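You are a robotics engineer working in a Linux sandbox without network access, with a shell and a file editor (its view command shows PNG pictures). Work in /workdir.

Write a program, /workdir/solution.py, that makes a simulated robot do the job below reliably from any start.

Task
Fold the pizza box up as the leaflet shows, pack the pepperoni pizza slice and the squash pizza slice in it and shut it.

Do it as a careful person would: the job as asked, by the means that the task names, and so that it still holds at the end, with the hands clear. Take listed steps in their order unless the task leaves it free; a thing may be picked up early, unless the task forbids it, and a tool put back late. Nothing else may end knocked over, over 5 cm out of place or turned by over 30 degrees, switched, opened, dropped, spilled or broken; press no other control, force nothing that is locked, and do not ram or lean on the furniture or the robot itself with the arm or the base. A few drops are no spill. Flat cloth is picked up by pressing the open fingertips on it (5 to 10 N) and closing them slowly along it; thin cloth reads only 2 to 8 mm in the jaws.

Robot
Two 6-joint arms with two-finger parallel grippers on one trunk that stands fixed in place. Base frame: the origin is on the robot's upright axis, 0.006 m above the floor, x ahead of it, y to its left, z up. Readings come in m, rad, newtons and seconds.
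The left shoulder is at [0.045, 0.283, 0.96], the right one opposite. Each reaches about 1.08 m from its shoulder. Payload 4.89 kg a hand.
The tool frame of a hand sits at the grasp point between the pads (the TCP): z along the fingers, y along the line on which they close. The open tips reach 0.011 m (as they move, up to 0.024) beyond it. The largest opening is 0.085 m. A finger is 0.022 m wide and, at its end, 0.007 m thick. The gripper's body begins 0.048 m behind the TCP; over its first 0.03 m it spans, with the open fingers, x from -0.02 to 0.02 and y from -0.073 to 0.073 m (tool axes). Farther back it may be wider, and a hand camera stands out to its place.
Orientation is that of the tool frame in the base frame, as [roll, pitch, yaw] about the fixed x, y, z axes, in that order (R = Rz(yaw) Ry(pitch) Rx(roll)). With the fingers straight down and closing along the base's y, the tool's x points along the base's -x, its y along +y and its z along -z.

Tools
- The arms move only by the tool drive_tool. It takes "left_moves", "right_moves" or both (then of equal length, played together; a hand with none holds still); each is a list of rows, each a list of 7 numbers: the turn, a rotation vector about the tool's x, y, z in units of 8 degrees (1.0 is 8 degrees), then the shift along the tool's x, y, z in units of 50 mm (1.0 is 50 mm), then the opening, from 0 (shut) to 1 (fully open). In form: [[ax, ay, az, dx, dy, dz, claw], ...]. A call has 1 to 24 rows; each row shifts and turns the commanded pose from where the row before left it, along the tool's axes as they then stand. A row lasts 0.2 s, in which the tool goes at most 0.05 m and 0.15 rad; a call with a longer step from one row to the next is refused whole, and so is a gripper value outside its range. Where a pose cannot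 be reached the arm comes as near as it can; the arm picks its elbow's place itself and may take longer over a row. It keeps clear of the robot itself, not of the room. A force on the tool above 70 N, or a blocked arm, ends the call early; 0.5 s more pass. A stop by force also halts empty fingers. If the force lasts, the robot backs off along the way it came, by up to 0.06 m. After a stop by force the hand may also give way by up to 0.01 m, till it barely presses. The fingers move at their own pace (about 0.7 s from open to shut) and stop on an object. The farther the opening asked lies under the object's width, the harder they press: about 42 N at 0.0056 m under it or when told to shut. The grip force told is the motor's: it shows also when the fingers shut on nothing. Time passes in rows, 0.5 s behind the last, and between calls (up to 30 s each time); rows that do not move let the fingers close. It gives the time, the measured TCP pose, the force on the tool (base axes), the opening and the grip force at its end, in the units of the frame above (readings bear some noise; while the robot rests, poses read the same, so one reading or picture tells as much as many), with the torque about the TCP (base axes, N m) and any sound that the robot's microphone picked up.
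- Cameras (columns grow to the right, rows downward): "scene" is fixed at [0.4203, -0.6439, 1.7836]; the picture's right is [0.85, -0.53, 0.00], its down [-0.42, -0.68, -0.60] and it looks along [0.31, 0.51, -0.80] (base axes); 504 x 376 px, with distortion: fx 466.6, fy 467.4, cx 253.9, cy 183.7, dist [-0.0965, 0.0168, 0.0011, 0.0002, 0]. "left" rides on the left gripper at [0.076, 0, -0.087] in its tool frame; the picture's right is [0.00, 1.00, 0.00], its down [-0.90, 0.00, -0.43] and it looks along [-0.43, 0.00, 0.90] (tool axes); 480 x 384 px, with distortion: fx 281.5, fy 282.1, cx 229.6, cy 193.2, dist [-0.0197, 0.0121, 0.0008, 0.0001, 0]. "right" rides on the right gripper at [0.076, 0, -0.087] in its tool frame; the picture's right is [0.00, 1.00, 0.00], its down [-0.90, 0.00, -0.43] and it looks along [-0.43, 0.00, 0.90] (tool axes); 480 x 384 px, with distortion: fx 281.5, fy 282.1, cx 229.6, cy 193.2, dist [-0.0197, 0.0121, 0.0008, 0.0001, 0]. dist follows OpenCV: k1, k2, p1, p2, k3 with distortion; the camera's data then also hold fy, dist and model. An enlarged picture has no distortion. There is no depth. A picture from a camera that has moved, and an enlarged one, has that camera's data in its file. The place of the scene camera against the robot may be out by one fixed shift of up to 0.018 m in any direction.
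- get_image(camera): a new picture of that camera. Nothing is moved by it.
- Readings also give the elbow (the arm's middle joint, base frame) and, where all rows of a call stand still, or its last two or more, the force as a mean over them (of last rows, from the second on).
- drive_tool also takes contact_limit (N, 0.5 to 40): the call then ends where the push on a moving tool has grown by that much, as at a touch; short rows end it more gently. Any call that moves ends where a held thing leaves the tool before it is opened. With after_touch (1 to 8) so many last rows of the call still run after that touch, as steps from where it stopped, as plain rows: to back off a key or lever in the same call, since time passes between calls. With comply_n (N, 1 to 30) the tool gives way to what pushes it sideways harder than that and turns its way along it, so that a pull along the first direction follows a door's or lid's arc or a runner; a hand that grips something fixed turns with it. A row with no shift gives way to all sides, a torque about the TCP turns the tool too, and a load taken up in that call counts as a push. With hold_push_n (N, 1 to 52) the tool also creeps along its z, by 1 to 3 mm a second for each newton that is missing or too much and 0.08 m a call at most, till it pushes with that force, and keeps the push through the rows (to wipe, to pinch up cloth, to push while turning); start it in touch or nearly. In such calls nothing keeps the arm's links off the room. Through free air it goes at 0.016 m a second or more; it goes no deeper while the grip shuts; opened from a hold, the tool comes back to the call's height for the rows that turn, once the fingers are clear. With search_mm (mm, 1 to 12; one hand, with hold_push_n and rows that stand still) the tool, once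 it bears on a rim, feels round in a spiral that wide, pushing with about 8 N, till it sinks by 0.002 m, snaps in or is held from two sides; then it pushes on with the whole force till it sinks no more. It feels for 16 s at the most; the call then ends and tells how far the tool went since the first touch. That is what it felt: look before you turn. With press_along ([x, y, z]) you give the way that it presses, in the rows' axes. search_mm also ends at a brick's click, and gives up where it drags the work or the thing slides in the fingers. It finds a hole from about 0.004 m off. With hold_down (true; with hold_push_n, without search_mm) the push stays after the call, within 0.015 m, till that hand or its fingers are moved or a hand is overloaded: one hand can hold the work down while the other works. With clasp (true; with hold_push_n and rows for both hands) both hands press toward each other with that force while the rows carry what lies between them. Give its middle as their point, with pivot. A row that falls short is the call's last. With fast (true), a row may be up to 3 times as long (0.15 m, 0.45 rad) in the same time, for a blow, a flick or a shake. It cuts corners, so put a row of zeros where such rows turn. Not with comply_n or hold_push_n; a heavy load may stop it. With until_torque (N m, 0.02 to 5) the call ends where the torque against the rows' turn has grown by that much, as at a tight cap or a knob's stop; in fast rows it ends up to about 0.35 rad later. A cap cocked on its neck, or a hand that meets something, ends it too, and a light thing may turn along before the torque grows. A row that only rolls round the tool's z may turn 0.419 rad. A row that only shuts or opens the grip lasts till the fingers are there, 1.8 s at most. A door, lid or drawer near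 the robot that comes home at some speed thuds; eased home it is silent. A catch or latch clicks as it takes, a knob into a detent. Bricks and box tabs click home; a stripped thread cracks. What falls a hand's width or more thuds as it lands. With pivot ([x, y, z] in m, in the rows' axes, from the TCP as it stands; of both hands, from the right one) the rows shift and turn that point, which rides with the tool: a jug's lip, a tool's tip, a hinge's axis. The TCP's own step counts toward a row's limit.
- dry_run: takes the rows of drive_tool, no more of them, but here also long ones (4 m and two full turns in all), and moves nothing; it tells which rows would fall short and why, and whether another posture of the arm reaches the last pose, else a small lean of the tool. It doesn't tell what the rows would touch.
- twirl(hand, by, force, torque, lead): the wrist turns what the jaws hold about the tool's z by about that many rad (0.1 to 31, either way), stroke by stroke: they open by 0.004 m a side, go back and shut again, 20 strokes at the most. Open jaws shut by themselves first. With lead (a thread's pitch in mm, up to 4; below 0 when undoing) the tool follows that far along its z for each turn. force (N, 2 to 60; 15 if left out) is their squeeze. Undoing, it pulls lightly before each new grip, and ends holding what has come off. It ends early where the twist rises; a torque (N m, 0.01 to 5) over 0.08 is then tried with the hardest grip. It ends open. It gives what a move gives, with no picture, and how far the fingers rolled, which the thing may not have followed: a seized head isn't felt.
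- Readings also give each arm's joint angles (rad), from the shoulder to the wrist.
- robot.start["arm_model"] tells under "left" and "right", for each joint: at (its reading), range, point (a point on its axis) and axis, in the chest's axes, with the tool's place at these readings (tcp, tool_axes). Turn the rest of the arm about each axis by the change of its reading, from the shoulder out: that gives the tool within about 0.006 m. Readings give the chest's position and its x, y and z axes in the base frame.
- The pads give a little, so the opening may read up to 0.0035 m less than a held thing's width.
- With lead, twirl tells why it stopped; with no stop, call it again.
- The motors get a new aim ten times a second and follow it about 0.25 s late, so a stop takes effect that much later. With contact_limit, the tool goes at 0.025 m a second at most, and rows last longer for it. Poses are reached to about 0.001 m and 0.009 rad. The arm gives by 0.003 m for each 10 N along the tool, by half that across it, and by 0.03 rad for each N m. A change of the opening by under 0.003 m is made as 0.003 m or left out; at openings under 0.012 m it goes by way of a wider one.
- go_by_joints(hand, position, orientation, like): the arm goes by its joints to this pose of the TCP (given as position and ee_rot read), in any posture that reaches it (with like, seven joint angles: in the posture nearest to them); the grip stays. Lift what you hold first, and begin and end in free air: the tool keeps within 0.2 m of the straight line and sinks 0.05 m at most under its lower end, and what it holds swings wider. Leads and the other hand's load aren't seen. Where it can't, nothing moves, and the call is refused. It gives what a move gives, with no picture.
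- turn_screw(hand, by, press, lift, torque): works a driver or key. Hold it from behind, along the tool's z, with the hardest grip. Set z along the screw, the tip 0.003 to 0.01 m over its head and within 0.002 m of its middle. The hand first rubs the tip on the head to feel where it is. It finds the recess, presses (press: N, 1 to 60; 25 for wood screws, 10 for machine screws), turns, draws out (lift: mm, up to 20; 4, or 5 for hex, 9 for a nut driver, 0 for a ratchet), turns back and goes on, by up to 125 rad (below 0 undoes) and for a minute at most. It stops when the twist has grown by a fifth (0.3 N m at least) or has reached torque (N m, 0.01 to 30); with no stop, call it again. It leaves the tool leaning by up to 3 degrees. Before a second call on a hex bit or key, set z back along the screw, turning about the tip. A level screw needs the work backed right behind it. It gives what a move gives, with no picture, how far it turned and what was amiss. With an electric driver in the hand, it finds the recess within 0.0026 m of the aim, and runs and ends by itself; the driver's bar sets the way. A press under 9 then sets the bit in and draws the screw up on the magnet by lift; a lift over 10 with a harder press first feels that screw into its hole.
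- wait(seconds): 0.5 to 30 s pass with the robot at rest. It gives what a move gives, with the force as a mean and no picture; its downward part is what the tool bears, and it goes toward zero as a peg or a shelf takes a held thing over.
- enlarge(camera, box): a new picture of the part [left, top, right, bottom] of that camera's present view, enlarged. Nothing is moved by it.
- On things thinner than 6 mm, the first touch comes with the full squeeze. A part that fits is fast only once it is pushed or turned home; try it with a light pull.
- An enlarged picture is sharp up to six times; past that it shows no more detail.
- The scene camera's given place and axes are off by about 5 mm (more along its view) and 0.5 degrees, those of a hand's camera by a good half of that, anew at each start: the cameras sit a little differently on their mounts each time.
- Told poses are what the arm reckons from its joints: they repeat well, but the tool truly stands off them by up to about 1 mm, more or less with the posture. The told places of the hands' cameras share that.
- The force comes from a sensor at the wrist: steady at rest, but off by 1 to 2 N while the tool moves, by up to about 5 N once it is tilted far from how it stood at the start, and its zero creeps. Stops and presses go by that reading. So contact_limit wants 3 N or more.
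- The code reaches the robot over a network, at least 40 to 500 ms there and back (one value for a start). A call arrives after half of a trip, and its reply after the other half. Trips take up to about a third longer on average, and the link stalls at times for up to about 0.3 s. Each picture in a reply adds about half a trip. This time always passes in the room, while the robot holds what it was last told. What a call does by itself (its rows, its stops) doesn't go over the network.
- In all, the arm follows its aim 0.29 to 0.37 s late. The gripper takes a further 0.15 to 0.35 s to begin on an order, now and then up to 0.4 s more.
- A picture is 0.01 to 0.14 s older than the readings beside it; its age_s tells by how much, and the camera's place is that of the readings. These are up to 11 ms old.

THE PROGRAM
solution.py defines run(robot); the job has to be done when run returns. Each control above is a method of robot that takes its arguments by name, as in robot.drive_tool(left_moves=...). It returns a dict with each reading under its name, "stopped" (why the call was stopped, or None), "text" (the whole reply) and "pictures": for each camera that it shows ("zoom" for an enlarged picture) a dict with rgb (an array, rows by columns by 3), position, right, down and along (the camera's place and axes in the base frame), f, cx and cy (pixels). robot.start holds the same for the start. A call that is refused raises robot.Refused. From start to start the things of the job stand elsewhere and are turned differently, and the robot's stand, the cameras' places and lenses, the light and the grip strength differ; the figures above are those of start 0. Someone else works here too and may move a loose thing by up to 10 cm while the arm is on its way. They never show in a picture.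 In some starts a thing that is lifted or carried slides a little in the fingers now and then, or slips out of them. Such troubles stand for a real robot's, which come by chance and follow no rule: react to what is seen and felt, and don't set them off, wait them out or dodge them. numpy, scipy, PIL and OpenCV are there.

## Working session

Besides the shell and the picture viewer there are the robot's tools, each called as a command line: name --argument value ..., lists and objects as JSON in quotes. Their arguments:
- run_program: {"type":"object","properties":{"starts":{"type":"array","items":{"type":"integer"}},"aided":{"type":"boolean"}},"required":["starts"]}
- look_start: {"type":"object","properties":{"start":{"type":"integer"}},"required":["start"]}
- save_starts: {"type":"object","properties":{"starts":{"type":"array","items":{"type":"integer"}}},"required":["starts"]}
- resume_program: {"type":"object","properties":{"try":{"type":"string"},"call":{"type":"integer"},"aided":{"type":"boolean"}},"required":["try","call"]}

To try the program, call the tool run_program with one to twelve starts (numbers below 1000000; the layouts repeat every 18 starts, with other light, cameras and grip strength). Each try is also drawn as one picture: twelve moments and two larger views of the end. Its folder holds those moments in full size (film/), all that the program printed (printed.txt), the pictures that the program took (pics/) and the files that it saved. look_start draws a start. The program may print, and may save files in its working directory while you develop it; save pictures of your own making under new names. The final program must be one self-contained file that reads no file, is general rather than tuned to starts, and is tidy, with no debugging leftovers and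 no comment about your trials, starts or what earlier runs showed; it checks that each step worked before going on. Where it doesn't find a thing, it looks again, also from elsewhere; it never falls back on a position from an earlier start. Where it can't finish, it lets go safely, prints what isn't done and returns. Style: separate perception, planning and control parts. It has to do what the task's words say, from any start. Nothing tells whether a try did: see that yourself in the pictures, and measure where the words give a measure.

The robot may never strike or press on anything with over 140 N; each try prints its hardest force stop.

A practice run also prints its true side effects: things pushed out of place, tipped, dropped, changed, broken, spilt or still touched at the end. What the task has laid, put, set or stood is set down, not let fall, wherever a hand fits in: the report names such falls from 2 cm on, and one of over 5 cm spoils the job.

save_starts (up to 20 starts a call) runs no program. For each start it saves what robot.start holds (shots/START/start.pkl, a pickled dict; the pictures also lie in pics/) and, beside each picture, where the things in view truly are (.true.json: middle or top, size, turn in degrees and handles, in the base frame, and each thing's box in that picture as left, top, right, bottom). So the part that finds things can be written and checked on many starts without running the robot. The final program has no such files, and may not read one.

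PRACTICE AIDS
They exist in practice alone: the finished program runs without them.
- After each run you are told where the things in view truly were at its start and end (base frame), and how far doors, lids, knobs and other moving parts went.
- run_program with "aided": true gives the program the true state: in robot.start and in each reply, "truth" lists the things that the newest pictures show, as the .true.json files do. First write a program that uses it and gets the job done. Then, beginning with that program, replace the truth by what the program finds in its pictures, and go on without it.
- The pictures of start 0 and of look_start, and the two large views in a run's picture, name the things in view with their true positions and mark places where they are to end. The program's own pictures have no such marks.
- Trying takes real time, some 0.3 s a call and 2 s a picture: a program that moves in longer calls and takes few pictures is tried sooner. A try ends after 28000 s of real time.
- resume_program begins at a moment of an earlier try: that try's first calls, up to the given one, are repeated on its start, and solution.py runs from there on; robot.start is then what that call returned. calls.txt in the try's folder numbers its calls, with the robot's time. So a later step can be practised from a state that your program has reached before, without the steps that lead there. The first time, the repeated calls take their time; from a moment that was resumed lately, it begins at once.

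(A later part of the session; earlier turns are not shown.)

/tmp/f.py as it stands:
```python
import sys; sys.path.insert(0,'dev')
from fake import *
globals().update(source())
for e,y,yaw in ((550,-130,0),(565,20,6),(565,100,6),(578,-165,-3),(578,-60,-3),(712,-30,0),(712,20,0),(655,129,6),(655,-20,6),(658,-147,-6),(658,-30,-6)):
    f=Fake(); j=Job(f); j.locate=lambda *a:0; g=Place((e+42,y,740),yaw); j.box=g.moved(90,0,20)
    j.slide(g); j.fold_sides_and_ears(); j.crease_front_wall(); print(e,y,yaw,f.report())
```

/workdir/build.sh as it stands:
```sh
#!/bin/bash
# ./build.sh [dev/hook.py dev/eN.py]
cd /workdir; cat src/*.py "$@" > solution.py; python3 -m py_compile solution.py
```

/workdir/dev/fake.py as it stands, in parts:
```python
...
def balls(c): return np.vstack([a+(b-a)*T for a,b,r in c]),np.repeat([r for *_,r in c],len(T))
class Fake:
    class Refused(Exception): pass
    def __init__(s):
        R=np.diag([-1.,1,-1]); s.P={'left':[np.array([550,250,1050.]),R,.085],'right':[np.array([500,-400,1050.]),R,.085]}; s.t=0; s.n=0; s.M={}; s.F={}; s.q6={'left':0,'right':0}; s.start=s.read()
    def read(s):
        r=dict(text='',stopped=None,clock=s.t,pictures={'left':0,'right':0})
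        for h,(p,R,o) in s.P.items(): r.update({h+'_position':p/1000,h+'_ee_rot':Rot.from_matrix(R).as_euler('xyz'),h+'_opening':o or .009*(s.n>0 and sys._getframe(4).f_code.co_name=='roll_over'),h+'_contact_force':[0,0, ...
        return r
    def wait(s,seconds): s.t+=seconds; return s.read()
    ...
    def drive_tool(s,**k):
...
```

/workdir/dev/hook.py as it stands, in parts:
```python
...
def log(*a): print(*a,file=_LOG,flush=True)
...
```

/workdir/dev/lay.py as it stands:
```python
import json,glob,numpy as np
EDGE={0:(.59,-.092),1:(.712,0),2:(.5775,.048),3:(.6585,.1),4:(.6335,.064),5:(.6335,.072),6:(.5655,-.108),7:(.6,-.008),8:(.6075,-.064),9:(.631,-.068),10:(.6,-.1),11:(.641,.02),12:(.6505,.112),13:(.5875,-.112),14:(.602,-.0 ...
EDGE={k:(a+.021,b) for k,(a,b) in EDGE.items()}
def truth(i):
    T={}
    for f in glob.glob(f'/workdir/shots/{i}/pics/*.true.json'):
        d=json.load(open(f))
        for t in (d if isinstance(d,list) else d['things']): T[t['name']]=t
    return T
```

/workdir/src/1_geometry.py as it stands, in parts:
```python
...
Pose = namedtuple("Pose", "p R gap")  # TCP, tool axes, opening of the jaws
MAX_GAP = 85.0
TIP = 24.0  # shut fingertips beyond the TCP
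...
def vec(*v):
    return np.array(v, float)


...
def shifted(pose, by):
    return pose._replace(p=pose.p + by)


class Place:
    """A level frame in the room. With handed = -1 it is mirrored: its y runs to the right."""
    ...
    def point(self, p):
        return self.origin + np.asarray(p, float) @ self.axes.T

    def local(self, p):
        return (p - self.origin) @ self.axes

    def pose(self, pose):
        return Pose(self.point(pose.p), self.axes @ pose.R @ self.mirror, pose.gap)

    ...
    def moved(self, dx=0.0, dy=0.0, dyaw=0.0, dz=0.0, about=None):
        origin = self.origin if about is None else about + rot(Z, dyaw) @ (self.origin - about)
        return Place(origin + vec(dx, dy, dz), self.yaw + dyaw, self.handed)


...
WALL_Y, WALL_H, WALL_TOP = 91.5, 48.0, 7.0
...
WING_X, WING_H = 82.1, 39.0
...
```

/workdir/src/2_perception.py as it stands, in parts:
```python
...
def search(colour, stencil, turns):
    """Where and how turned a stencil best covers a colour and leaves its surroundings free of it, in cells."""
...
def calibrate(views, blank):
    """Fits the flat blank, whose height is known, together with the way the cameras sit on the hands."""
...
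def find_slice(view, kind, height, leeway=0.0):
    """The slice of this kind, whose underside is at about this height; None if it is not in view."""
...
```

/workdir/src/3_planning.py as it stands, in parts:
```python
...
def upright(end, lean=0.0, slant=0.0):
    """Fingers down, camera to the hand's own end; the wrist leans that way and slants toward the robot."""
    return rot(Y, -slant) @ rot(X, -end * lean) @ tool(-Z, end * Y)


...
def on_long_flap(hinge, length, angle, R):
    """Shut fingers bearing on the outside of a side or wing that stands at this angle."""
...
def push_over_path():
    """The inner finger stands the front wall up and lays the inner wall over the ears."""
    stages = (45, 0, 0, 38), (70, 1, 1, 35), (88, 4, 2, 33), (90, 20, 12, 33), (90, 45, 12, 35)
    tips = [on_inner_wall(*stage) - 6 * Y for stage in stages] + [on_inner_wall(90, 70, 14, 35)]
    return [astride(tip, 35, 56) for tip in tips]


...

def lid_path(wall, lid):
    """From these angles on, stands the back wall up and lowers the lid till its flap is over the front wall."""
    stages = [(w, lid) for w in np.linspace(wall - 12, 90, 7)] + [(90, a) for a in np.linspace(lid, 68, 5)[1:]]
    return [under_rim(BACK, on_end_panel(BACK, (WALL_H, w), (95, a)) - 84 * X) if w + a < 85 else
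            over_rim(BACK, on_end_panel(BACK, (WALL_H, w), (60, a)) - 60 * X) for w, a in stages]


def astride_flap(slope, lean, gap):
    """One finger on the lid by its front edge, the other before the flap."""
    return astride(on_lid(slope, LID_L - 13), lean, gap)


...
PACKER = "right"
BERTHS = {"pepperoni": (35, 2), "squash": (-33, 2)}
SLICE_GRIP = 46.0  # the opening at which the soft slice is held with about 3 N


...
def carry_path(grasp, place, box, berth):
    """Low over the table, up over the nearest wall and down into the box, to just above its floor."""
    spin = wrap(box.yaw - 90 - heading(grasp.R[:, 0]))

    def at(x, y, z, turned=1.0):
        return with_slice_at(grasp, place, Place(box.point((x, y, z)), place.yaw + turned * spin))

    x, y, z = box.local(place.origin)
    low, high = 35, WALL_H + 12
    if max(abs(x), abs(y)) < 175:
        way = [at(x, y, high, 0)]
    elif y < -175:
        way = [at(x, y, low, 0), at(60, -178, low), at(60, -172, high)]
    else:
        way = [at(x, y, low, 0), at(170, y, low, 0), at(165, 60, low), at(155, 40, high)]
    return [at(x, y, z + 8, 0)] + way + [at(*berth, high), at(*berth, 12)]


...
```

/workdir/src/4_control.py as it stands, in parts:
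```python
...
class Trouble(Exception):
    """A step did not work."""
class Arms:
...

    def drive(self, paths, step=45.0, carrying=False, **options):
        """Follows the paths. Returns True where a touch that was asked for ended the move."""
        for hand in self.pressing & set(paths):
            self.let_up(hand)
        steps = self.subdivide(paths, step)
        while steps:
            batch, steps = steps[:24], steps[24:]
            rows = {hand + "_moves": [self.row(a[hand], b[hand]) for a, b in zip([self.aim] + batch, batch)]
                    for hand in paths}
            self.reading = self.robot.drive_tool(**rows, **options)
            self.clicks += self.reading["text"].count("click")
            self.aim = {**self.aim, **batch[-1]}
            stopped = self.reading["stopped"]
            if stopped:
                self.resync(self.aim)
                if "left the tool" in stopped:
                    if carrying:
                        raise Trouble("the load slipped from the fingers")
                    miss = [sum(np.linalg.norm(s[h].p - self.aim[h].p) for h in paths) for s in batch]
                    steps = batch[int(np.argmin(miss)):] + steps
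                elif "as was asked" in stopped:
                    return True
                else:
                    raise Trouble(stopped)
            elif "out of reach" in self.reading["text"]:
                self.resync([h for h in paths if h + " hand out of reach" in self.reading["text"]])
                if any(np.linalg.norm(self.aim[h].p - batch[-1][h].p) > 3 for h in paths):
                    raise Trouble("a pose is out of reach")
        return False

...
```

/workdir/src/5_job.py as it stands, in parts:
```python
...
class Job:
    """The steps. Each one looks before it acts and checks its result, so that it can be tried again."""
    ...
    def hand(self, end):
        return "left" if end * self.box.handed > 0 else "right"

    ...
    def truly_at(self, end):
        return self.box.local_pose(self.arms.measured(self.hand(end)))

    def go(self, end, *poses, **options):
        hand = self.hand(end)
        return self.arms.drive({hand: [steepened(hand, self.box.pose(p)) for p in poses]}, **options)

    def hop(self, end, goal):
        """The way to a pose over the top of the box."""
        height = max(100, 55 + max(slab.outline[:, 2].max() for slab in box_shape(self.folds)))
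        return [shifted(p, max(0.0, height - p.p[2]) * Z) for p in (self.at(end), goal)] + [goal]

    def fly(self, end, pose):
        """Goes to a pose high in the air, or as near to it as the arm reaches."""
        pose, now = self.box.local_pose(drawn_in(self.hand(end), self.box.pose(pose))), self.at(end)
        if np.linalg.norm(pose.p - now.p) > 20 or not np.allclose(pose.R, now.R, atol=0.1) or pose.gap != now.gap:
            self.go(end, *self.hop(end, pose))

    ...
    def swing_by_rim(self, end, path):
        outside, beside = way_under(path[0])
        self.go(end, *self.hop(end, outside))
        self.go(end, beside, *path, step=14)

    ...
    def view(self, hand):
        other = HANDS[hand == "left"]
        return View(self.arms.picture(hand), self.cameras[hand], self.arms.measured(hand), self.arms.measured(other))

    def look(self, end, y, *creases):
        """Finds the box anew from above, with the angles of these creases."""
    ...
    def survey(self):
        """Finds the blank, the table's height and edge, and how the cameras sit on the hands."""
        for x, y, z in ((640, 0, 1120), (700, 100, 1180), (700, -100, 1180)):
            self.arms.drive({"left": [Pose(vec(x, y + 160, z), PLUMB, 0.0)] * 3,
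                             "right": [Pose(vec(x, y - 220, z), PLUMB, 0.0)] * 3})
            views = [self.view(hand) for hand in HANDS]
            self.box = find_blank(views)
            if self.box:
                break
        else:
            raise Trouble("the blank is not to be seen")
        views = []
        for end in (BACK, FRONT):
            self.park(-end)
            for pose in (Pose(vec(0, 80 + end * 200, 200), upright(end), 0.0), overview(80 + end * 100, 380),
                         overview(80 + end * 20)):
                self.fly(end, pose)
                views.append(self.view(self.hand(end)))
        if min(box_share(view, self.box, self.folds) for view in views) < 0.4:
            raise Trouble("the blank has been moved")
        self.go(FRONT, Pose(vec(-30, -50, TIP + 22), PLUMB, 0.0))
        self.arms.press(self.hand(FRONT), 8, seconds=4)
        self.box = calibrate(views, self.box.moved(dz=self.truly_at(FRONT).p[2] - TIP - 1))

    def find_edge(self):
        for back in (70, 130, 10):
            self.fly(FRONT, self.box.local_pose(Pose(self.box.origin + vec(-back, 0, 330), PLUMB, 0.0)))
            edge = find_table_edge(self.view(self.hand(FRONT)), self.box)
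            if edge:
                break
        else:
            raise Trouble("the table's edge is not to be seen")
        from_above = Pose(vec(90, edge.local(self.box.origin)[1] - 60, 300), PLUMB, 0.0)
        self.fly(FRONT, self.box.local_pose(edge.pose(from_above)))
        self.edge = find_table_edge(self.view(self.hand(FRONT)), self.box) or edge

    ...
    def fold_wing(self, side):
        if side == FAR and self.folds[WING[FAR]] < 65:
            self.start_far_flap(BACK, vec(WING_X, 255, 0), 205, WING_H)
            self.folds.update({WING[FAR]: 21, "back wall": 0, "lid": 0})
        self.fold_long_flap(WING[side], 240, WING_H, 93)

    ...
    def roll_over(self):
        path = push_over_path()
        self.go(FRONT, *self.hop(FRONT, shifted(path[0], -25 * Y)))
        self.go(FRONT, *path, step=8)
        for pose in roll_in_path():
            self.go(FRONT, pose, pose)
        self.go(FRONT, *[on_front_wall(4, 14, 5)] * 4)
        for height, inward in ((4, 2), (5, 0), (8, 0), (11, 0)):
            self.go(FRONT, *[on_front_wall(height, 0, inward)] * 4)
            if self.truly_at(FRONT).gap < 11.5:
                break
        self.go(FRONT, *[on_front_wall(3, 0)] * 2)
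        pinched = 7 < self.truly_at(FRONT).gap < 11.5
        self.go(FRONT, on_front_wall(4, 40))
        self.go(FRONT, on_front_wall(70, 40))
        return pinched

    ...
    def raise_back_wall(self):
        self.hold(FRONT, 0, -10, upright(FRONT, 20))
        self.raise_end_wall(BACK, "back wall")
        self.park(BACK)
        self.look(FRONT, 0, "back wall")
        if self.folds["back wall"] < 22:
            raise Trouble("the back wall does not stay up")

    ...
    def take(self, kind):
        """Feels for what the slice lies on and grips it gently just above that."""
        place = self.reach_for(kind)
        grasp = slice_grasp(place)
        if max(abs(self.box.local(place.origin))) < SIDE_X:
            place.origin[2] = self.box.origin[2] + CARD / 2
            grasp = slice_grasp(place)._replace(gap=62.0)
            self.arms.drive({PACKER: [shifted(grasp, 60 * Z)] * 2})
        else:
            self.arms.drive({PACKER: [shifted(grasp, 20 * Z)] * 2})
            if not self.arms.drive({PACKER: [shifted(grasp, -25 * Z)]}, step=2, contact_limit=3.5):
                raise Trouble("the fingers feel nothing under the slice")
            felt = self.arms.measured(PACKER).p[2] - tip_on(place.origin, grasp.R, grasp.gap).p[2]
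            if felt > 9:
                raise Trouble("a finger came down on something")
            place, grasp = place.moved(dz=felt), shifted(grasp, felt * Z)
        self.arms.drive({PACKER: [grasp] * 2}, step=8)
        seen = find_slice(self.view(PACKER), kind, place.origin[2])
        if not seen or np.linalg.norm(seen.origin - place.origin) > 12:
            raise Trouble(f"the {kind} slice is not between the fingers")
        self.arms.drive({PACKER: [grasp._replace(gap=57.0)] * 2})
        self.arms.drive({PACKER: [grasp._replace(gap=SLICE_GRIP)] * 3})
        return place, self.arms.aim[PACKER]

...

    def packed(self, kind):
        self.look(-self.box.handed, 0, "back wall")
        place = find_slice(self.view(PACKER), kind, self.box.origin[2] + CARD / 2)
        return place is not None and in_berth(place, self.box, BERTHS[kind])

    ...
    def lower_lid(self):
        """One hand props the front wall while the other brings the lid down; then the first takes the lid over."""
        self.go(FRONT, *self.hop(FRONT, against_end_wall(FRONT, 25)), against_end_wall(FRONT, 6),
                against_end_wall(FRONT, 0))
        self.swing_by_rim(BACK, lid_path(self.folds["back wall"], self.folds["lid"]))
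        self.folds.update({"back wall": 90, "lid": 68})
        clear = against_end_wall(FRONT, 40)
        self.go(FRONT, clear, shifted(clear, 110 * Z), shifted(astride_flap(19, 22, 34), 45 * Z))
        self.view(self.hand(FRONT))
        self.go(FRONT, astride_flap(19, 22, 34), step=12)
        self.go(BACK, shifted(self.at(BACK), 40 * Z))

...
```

resume_program --try "038_start6" --call 197 --aided true

```text
start 6: the program ran to its end; ended at 537 s after 26 calls; force stops 0; side effects: slice pepperoni is still touched; picture: runs/041_start6/film.png
truly, at the start (base frame, m): pizza box middle [0.752, 0.1, 0.734], turned -1.0 degrees; pepperoni pizza slice middle [0.839, -0.316, 0.752], turned 46.0 degrees; pizza box inside top [0.752, 0.102, 0.736], turned -1.0 degrees; squash pizza slice middle [0.771, -0.242, 0.752], turned 39.0 degrees; pizza box left side middle [0.641, 0.102, 0.734], turned to 0.0 degrees (shut 90.0, open 0.0); pizza box left back ear middle [0.643, 0.217, 0.734], turned to 0.0 degrees (shut 90.0, open 0.0); pizza box left front ear middle [0.64, -0.016, 0.734], turned to -0.0 degrees (shut 90.0, open 0.0); pizza box back wall middle [0.753, 0.216, 0.734], turned to -0.0 degrees (shut 90.0, open 0.0); pizza box front wall middle [0.75, -0.015, 0.734], turned to -0.0 degrees (shut 90.0, open 0.0); pizza box left lid wing middle [0.654, 0.331, 0.734], turned to 0.0 degrees (shut 90.0, open 0.0); pizza box wall top middle [0.75, -0.043, 0.734], turned to -0.0 degrees (shut 90.0, open 0.0); pizza box inner wall middle [0.749, -0.07, 0.734], turned to 0.0 degrees (shut 90.0, open 0.0); serving board middle [0.805, -0.279, 0.738], turned 42.0 degrees; pizza box lid middle [0.755, 0.327, 0.734], turned to 0.0 degrees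 (shut 90.0, open 0.0); pizza box right side middle [0.862, 0.099, 0.734], turned to 0.0 degrees (shut 90.0, open 0.0)
truly, at the end (base frame, m): pizza box middle [0.605, 0.085, 0.734], turned 1.0 degrees; pepperoni pizza slice middle [0.839, -0.316, 0.753], turned 47.0 degrees; pizza box inside top [0.605, 0.087, 0.736], turned 1.0 degrees; squash pizza slice middle [0.771, -0.242, 0.752], turned 39.0 degrees; serving board middle [0.805, -0.279, 0.738], turned 42.0 degrees; pizza box lid flap middle [0.601, 0.375, 0.844], turned to 77.4 degrees (shut 90.0, open 0.0); pizza box left lid wing middle [0.523, 0.292, 0.812], turned to 98.3 degrees (shut 90.0, open 0.0); pizza box lid middle [0.602, 0.297, 0.793], turned to -13.9 degrees (shut 90.0, open 0.0); pizza box right lid wing middle [0.683, 0.294, 0.812], turned to 94.8 degrees (shut 90.0, open 0.0); pizza box back wall middle [0.603, 0.197, 0.748], turned to 35.1 degrees (shut 90.0, open 0.0); pizza box left back ear middle [0.545, 0.171, 0.757], turned to 93.0 degrees (shut 90.0, open 0.0); pizza box front wall middle [0.606, -0.006, 0.758], turned to 89.4 degrees (shut 90.0, open 0.0); pizza box wall top middle [0.606, -0.003, 0.782], turned to 91.1 degrees (shut 90.0, open 0.0); pizza box right back ear middle [0.663, 0.172, 0.757], turned to 95.6 degrees (shut 90.0, open 0.0); pizza box right side middle [0.691, 0.086, 0.758], turned to 91.5 degrees (shut 90.0, open 0.0); pizza box leaflet middle [1.103, 0.039, 0.865], turned -69.0 degrees
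truly, parts that move: pizza box left side turns from 90 (shut) to 0 (open) degrees: 0 at the start, 0 to 0 on the way, 0 at the end; pizza box left back ear turns from 90 (shut) to 0 (open) degrees: 0 at the start, 0 to 93 on the way, 93 at the end; pizza box left front ear turns from 90 (shut) to 0 (open) degrees: -0 at the start, -0 to -0 on the way, -0 at the end; pizza box back wall turns from 90 (shut) to 0 (open) degrees: -0 at the start, -0 to 35.1 on the way, 35.1 at the end; pizza box front wall turns from 90 (shut) to 0 (open) degrees: -0 at the start, -0 to 89.4 on the way, 89.4 at the end; pizza box left lid wing turns from 90 (shut) to 0 (open) degrees: 0 at the start, 0 to 98.3 on the way, 98.3 at the end; pizza box wall top turns from 90 (shut) to 0 (open) degrees: -0 at the start, -0 to 91.1 on the way, 91.1 at the end; pizza box inner wall turns from 90 (shut) to 0 (open) degrees: 0 at the start, 0 to 0 on the way, 0 at the end
```

```bash
cd /workdir && cat runs/041_start6/log.txt | cut -c1-650; cat dev/f.py
```

```text
0 run RS92 LB93 RB96 FW89 WT91 BW35 LD-14 LW98 RW95 FL77 piz[605,85,734,1,0] pep[839,-316,752,46,0] squ[771,-242,752,39,0]
[(53, 53.6, 0.6, None), (48, 48.5, 1.6, None), (57, 57.3, 0.0, None), (53, 53.3, 0.1, None), (48, 46.6, 2.5, None), (57, 57.0, 0.0, None), (53, 52.9, 0.1, None), (48, 48.8, 1.4, None), (57, 57.0, 0.1, None), (53, 52.9, 0.0, None), (48, 48.5, 1.5, None), (57, 57.3, 0.0, None), (53, 53.3, 0.1, None), (48, 47.4, 3.4, None), (57, 57.0, 0.3, None), (53, 52.9, 0.0, None), (48, 48.5, 1.4, None), (57, 57.3, 0.1, None), (53, 53.3, 0.1, None), (48, 46.6, 1.8, None)]
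46.6 2.4 [-0.3  1.1 -1.3]
46.6 1.8 [-0.4  0.7 -1.5]
46.6 2.0 [-0.1  0.6 -1.1]
import sys; sys.path.insert(0,'dev')
from fake import *
from lay import *
G=source(); globals().update(G)
for i in map(int,sys.argv[1:] or range(18)):
    T=truth(i); b=T['pizza box']; h=1 if abs(b['yaw'])<90 else -1; B=Place(1000*np.array(b['centre']),wrap(b['yaw'],180),h); e=EDGE[i]
    S={k:Place(1000*vec(*T[k+' pizza slice']['centre'][:2],T[k+' pizza slice']['foot_top_z'][0]),T[k+' pizza slice']['yaw']) for k in ('pepperoni','squash')}
    def rake(p,_r=rake_path):
        path=_r(p); p.origin[:2]+=(path[2].p-path[1].p)[:2]*.85; return path
    def carry(g,p,b,berth,_c=carry_path):
        S[[k for k in BERTHS if BERTHS[k]==berth][0]]=Place(b.point((*berth,1.5)),b.yaw+90); return _c(g,p,b,berth)
    G.update(View=lambda *a:0,box_share=lambda *a:1,track_box=lambda v,b,f,c:(b,f),find_blank=lambda *a:B,calibrate=lambda *a:B,find_table_edge=lambda *a:Place((1000*e[0],0,B.origin[2]),-np.degrees(np.arctan(e[1])),h),find_slice=lambda v,k,*a:S[k],rake_path=rake,carry_path=carry,print=lambda m:m[0]=='T' or print(m))
    f=Fake(); run(f); print(i,f.report())
```

```bash
cd /workdir && cat dev/t.py | head -40; python3 - <<'P'
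import re
def sub(f,a,b):
    s=open(f).read(); assert s.count(a)==1,(f,a,s.count(a)); open(f,'w').write(s.replace(a,b))
P='src/3_planning.py'; J='src/5_job.py'; C='src/4_control.py'
sub(P,"stages = (45, 0, 0, 38), (70, 1, 1, 35),","stages = (38, 0, 0, 25), (55, 0, 0, 33), (70, 1, 1, 35),")
s=open(P).read()
a=s.index("def lid_path"); b=s.index("def astride_flap")
s=s[:a]+'''def lid_path():
    """From behind, fingers lift the lid by its end, slide down it, and lower it till its flap is over the front wall."""
    lifting = [(0, 216, a) for a in np.linspace(6, 72, 8)] + [(0, 185, 80), (0, 125, 88)]
    lowering = [(WALL_H, 72, a) for a in np.linspace(100, 158, 5)]
    crosswise, R = Place((0, 0, 0), 90), upright(BACK, 0, -50)
    return [crosswise.pose(on_long_flap(vec(WALL_Y, 0, z), length, a, R)) for z, length, a in lifting + lowering]


'''+s[b:]
open(P,'w').write(s)
sub(P,"SLICE_GRIP = 46.0  # the opening at which the soft slice is held with about 3 N","SLICE_GRIP = 47.7  # the opening at which the soft slice is held with about 2 N\nCLOSING = SLICE_GRIP + 3.3 * vec(3, 2, 1, 0)  # the jaws shut in short steps, for their speed alone would dent it")
sub(P,"at(*berth, high), at(*berth, 12)]","at(*berth, high), at(*berth, OVER_BERTH)]")
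sub(P,'BERTHS = {"pepperoni": (35, 2), "squash": (-33, 2)}\n','BERTHS = {"pepperoni": (35, 2), "squash": (-33, 2)}\nOVER_BERTH = 36.0  # the height at which a carried slice is looked at before it is set down\n')
sub(P,"and down into the box, to just above its floor.","and a little down into the box.")
sub(J,"""        self.arms.drive({PACKER: [grasp._replace(gap=57.0)] * 2})
        self.arms.drive({PACKER: [grasp._replace(gap=SLICE_GRIP)] * 3})
""","""        for gap in CLOSING:
            self.arms.drive({PACKER: [grasp._replace(gap=gap)] * 2})
""")
s=open(J).read()
a=s.index("    def carry("); b=s.index("    def packed")
s=s[:a]+'''    def in_hand(self, kind, expected):
        """Where the slice is between the fingers."""
        seen = find_slice(self.view(PACKER), kind, expected.origin[2])
        if not seen or any(abs(expected.local(seen.origin)[:2]) > (30, 6)):
            raise Trouble(f"the {kind} slice is not between the fingers")
        return seen

    def carry(self, kind, place, grasp):
        end, path = -self.box.handed, carry_path(grasp, place, self.box, BERTHS[kind])
        self.arms.drive({PACKER: path[:1]}, step=4)
        self.in_hand(kind, place.moved(dz=path[0].p[2] - grasp.p[2]))
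        self.arms.drive({PACKER: path[1:]}, step=22)
        held = self.in_hand(kind, Place(self.box.point((*BERTHS[kind], OVER_BERTH)), self.box.yaw + 90))
        over = shifted(self.at(end), (BERTHS[kind][1] - self.box.local(held.origin)[1]) * Y)
        self.go(end, over, shifted(over, (1 - OVER_BERTH) * Z), step=5)
        self.go(end, *[self.at(end)._replace(gap=CLOSING[0])] * 3)
        self.go(end, shifted(self.at(end), 60 * Z), step=15)

'''+s[b:]
open(J,'w').write(s)
sub(J,"""        seen = find_slice(self.view(PACKER), kind, place.origin[2])
        if not seen or np.linalg.norm(seen.origin - place.origin) > 12:
            raise Trouble(f"the {kind} slice is not between the fingers")
        for gap""","""        self.in_hand(kind, place)
        for gap""")
sub(J,"""        self.swing_by_rim(BACK, lid_path(self.folds["back wall"], self.folds["lid"]))
""","""        path = lid_path()
        self.go(BACK, *self.hop(BACK, shifted(path[0], 40 * Y)))
        self.go(BACK, *path, step=14)
""")
sub(J,"        self.view(self.hand(FRONT))\n        self.go(FRONT, astride","        self.go(FRONT, astride")
sub(J,"240, WING_H, 93)","240, WING_H, 88)")
sub(J,'self.folds["back wall"] < 22','self.folds["back wall"] < 14')
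sub(J,"""        self.go(FRONT, *self.hop(FRONT, shifted(path[0], -25 * Y)))
        self.go(FRONT, *path, step=8)
""","""        self.go(FRONT, *self.hop(FRONT, shifted(path[0], -35 * Y)))
        if self.go(FRONT, *path, step=8, contact_limit=16):
            raise Trouble("the fingers catch on the front wall")
""")
sub(J,"""        self.box = calibrate(views, self.box.moved(dz=self.truly_at(FRONT).p[2] - TIP - 1))
""","""        self.box = touched = calibrate(views, self.box.moved(dz=self.truly_at(FRONT).p[2] - TIP - 1))
        self.look(FRONT, 40)
        if np.linalg.norm(self.box.origin - touched.origin) > 15:
            raise Trouble("the blank has been moved")
""")
sub(C,"step=45.0, carrying=False, **options","step=45.0, **options")
sub(C,"""                    if carrying:
                        raise Trouble("the load slipped from the fingers")
""","")
sub(C,"""            self.reading = self.robot.drive_tool(**rows, **options)
""","""            try:
                self.reading = self.robot.drive_tool(**rows, **options)
            except self.robot.Refused as refusal:
                raise Trouble(f"a move was refused ({refusal})") from refusal
""")
open('dev/ed.py','w').write('''def sub(f,a,b):
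    s=open(f).read(); assert s.count(a)==1,(f,a,s.count(a)); open(f,'w').write(s.replace(a,b))
def between(f,a,b,new):
    s=open(f).read(); i=s.index(a); j=s.index(b,i); open(f,'w').write(s[:i]+new+s[j:])
G,V,P,C,J=['/workdir/src/'+n+'.py' for n in ('1_geometry','2_perception','3_planning','4_control','5_job')]
''')
P
time python3 dev/f.py
```

```text
exec(open('/workdir/dev/p.py').read())
ab=lambda n:''.join(w[0] for w in n.split()); rng=np.random.default_rng(0)
for r in sys.argv[1:]:
    L=looks(r); b,m,V=calib(L); ims=[]; lab=[]; out=[]
    for k,d in enumerate(L):
        if d['creases'] is None: continue
        v=mk(d,m); t=time.time(); fo={**d['tfolds'],**{c:d['tfolds'][c]+rng.choice([-6,6]) for c in d['creases']}}; res=track_box(v,Place(*d['box']),fo,d['creases'])
        if res is None: print(k,'LOST'); continue
        out.append(f"{k} {err(res[0],d)[[0,1,3]]} "+' '.join(f"{ab(c)} {res[1][c]:.0f}/{d['tfolds'][c]:.0f}" for c in d['creases'])+f" {outline_share(v,v.card(),res[0],box_shape(res[1])):.2f}")
        ims.append(draw(v,res[0],box_shape(res[1]))); lab.append(k)
    print(' | '.join(out)); sheet(ims,f'v/{r}.png',4,1,lab)
Gave up because the fingers catch on the front wall. Not done: roll the front wall over the ears; fold up the far wing; fold up the near wing; fold up the lid's flap; raise the back wall; pack the pepperoni slice; pack the squash slice; shut the lid; push the box back onto the table.
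0 363s 
Gave up because the fingers catch on the front wall. Not done: roll the front wall over the ears; fold up the far wing; fold up the near wing; fold up the lid's flap; raise the back wall; pack the pepperoni slice; pack the squash slice; shut the lid; push the box back onto the table.
1 363s fold_side/fold_long_flap:reach=2.8
Gave up because the fingers catch on the front wall. Not done: roll the front wall over the ears; fold up the far wing; fold up the near wing; fold up the lid's flap; raise the back wall; pack the pepperoni slice; pack the squash slice; shut the lid; push the box back onto the table.
2 363s 
Gave up because the fingers catch on the front wall. Not done: roll the front wall over the ears; fold up the far wing; fold up the near wing; fold up the lid's flap; raise the back wall; pack the pepperoni slice; pack the squash slice; shut the lid; push the box back onto the table.
3 363s 
Gave up because the fingers catch on the front wall. Not done: roll the front wall over the ears; fold up the far wing; fold up the near wing; fold up the lid's flap; raise the back wall; pack the pepperoni slice; pack the squash slice; shut the lid; push the box back onto the table.
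4 365s 
Gave up because the fingers catch on the front wall. Not done: roll the front wall over the ears; fold up the far wing; fold up the near wing; fold up the lid's flap; raise the back wall; pack the pepperoni slice; pack the squash slice; shut the lid; push the box back onto the table.
5 361s 
Gave up because the fingers catch on the front wall. Not done: roll the front wall over the ears; fold up the far wing; fold up the near wing; fold up the lid's flap; raise the back wall; pack the pepperoni slice; pack the squash slice; shut the lid; push the box back onto the table.
6 363s 
Gave up because the fingers catch on the front wall. Not done: roll the front wall over the ears; fold up the far wing; fold up the near wing; fold up the lid's flap; raise the back wall; pack the pepperoni slice; pack the squash slice; shut the lid; push the box back onto the table.
7 361s 
Gave up because the fingers catch on the front wall. Not done: roll the front wall over the ears; fold up the far wing; fold up the near wing; fold up the lid's flap; raise the back wall; pack the pepperoni slice; pack the squash slice; shut the lid; push the box back onto the table.
8 363s 
Gave up because the fingers catch on the front wall. Not done: roll the front wall over the ears; fold up the far wing; fold up the near wing; fold up the lid's flap; raise the back wall; pack the pepperoni slice; pack the squash slice; shut the lid; push the box back onto the table.
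9 361s 
Gave up because the fingers catch on the front wall. Not done: roll the front wall over the ears; fold up the far wing; fold up the near wing; fold up the lid's flap; raise the back wall; pack the pepperoni slice; pack the squash slice; shut the lid; push the box back onto the table.
10 363s 
Gave up because the fingers catch on the front wall. Not done: roll the front wall over the ears; fold up the far wing; fold up the near wing; fold up the lid's flap; raise the back wall; pack the pepperoni slice; pack the squash slice; shut the lid; push the box back onto the table.
11 363s 
Gave up because the fingers catch on the front wall. Not done: roll the front wall over the ears; fold up the far wing; fold up the near wing; fold up the lid's flap; raise the back wall; pack the pepperoni slice; pack the squash slice; shut the lid; push the box back onto the table.
12 365s 
Gave up because the fingers catch on the front wall. Not done: roll the front wall over the ears; fold up the far wing; fold up the near wing; fold up the lid's flap; raise the back wall; pack the pepperoni slice; pack the squash slice; shut the lid; push the box back onto the table.
13 364s 
Gave up because the fingers catch on the front wall. Not done: roll the front wall over the ears; fold up the far wing; fold up the near wing; fold up the lid's flap; raise the back wall; pack the pepperoni slice; pack the squash slice; shut the lid; push the box back onto the table.
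14 361s 
Gave up because the fingers catch on the front wall. Not done: roll the front wall over the ears; fold up the far wing; fold up the near wing; fold up the lid's flap; raise the back wall; pack the pepperoni slice; pack the squash slice; shut the lid; push the box back onto the table.
15 360s 
Gave up because the fingers catch on the front wall. Not done: roll the front wall over the ears; fold up the far wing; fold up the near wing; fold up the lid's flap; raise the back wall; pack the pepperoni slice; pack the squash slice; shut the lid; push the box back onto the table.
16 363s 
Gave up because the fingers catch on the front wall. Not done: roll the front wall over the ears; fold up the far wing; fold up the near wing; fold up the lid's flap; raise the back wall; pack the pepperoni slice; pack the squash slice; shut the lid; push the box back onto the table.
17 367s 
real	0m36.593s
user	0m32.495s
sys	0m0.258s
```

```bash
cd /workdir && grep -n "contact_limit" dev/fake.py; python3 - <<'P'
import sys; sys.path.insert(0,'dev')
from ed import *
sub('dev/f.py',"print(m))","print(m[:70]))\n    Job.in_hand=lambda s,k,e:e")
s=open('dev/fake.py').read()
print(s[s.index('class Fake'):][:3000])
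P
```

```text
47:        if 'contact_limit' in k: s.P['right'][0]+=(0,0,12); r=s.read(); r['stopped']='as was asked'
class Fake:
    class Refused(Exception): pass
    def __init__(s):
        R=np.diag([-1.,1,-1]); s.P={'left':[np.array([550,250,1050.]),R,.085],'right':[np.array([500,-400,1050.]),R,.085]}; s.t=0; s.n=0; s.M={}; s.F={}; s.q6={'left':0,'right':0}; s.start=s.read()
    def read(s):
        r=dict(text='',stopped=None,clock=s.t,pictures={'left':0,'right':0})
        for h,(p,R,o) in s.P.items(): r.update({h+'_position':p/1000,h+'_ee_rot':Rot.from_matrix(R).as_euler('xyz'),h+'_opening':o or .009*(s.n>0 and sys._getframe(4).f_code.co_name=='roll_over'),h+'_contact_force':[0,0,s.F.get(h,0)],h+'_grasp_force':0})
        return r
    def wait(s,seconds): s.t+=seconds; return s.read()
    def get_image(s,**k): return s.read()
    def drive_tool(s,**k):
        f=sys._getframe(1)
        while f.f_code.co_name in ('drive','go','press','both','<lambda>','spot','swing_by_rim','fly','let_up'): f=f.f_back
        tag=f.f_code.co_name; tag=f.f_back.f_code.co_name+'/'+tag if tag in('hold','park','look','fold_long_flap','start_far_flap') else tag
        mv={h:k[h+'_moves'] for h in s.P if h+'_moves' in k}; s.n+=1; s.t+=.9; s.F.update({h:k.get('hold_push_n',0) for h in mv})
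        for i in range(len(next(iter(mv.values())))):
            s.t+=.2; cs={}
            for h,(p,R,o) in s.P.items():
                if h in mv:
                    r=np.array(mv[h][i]); assert np.linalg.norm(r[3:6])<=1 and np.radians(8)*np.linalg.norm(r[:3])<=.15
                    s.P[h]=[p+R@r[3:6]*50,R@Rot.from_rotvec(r[:3]*8,degrees=True).as_matrix(),r[6]*.085]
                q,cs[h]=arm(h,*s.P[h]); s.q6[h]+=(q['q6']-s.q6[h]+np.pi)%(2*np.pi)-np.pi; q['q6']=3.054-abs(s.q6[h])
                if h in mv:
                    for n,v in q.items(): s.M[tag,n]=min(s.M.get((tag,n),1e9),v)
            (a,ra),(b,rb)=balls(cs['left']),balls(cs['right'])
            s.M[tag,'gap']=min(s.M.get((tag,'gap'),1e9),(np.linalg.norm(a[:,None]-b,axis=2)-ra[:,None]-rb).min())
        r=s.read()
        if 'contact_limit' in k: s.P['right'][0]+=(0,0,12); r=s.read(); r['stopped']='as was asked'
        if k.get('hold_push_n')==32: r['text']='click click'
        return r
    def report(s):
        L=dict(Cr=5,reach=10,q2=.08,q3=.08,q4=.08,q5=.3,q6=.08,gap=15)
        return f'{s.t:.0f}s '+' '.join(f'{t}:{n}={v:.2g}' for (t,n),v in s.M.items() if v<L[n])
def source():
    g={}; exec(''.join(open(f).read() for f in sorted(glob.glob('/workdir/src/*.py'))),g); return g
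```

```bash
cd /workdir && sed -i "s/if 'contact_limit' in k: s.P/if k.get('contact_limit',99)<5: s.P/" dev/fake.py && python3 dev/f.py | awk 'NF>2' | head -30; echo done
```

```text
1 563s fold_side/fold_long_flap:reach=2.8
done
```

```bash
cd /workdir && cat > /tmp/e2.py <<'E'
_pb=Job.push_back
def push_back(self):
    self.fly(FRONT,Pose(vec(0,-190,110),upright(FRONT,35),MAX_GAP)); self.view(self.hand(FRONT))
    _pb(self)
Job.push_back=push_back
E
cat > dev/sum.py <<'E'
"""compact summary of aided/unaided run logs: python3 dev/sum.py 042"""
import sys,glob,re
for d in sorted(glob.glob(f'/workdir/runs/{sys.argv[1]}*')):
    S={}; mx={}; out=[]; k=None; piz=None; p0=None; F=0; errs=[0,0,0]
    want={2:'RS LS',3:'RS LS',4:'RB LB',5:'RF LF',6:'WT',7:'RW LW',8:'RW LW',9:'FL',10:'BW LD',13:'BW LD FL'}
    def flush():
        global F
        if k is None: return
        t=[f"{n}{S.get(n,0)}" for n in want.get(k,'').split() if k not in(2,7)]
        if piz and p0 and k not in (1,14):
            m=[a-b for a,b in zip(piz,p0)]; m[3]=(m[3]+180)%360-180
            if max(abs(m[0]),abs(m[1]))>5 or abs(m[3])>2: t.append(f'mv{m[0]},{m[1]},{m[3]}')
        if F>(36 if k==6 else 24): t.append(f'F{F}')
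        if t: out.append(f"{k}:"+','.join(t))
        F=0
    for l in open(d+'/log.txt'):
        if l.startswith('=='): flush(); k=int(l.split()[1]); p0=piz; continue
        if l.startswith(('TROUBLE','  LOST','Traceback','NOTE')): out.append(f'\n   [{k}] '+l.strip()[:110]); continue
        if 'look err' in l:
            e=[abs(float(v)) for v in re.search(r'\[(.*?)\]',l).group(1).split()]; errs=[max(a,b) for a,b in zip(errs,e)]; continue
        if 'left the tool' in l: out.append(f'({k}:left-tool)')
        if 'heard' in l: out.append('('+l.split('heard: ')[1].strip()[:30]+')')
        for n,v in re.findall(r' ([A-Z]{2})(-?\d+)',l): S[n]=int(v)
        m=re.search(r'piz\[(.*?)\]',l)
        if m: piz=[int(v) for v in m.group(1).split(',')]
        for f in re.findall(r' [LR]\[(.*?)\]',l): F=max(F,int(sum(int(v)**2 for v in f.split(','))**.5))
    flush(); print(d.split('/')[-1],' '.join(out),'err',errs)
E
python3 dev/sum.py 038; ./build.sh dev/hook.py /tmp/e2.py
```

```text
038_start16 3:RS93,LS93 4:RB94,LB93 5:RF84,LF85 (click, click) 6:WT92 8:RW97,LW98 9:FL78 10:BW34,LD-7 13:BW87,LD91,FL89,mv20,-3,-4 err [1.2, 1.3, 1.4]
038_start17 3:RS93,LS94 4:RB90,LB94 5:RF84,LF86 (6:left-tool) 
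   [6] TROUBLE the inner wall does not come down (6:left-tool) 
   [6] TROUBLE the inner wall does not come down 
   [6] LOST (6:left-tool) 
   [6] TROUBLE the inner wall does not come down 6:WT1 err [3.2, 3.1, 0.2]
038_start6 3:RS94,LS94 4:RB96,LB93 5:RF84,LF84 (click, click) 6:WT91 8:RW95,LW98 9:FL78 10:BW35,LD-14 (11:left-tool) 
   [13] TROUBLE the lid does not stay down 
   [13] TROUBLE the lid does not stay down 
   [13] TROUBLE stopped in row 4 (left hand): the force on the tool passed its limit at 78 N (the readings are from af 13:BW27,LD-16,FL78,mv17,-4,-8 err [4.5, 3.1, 0.7]
```

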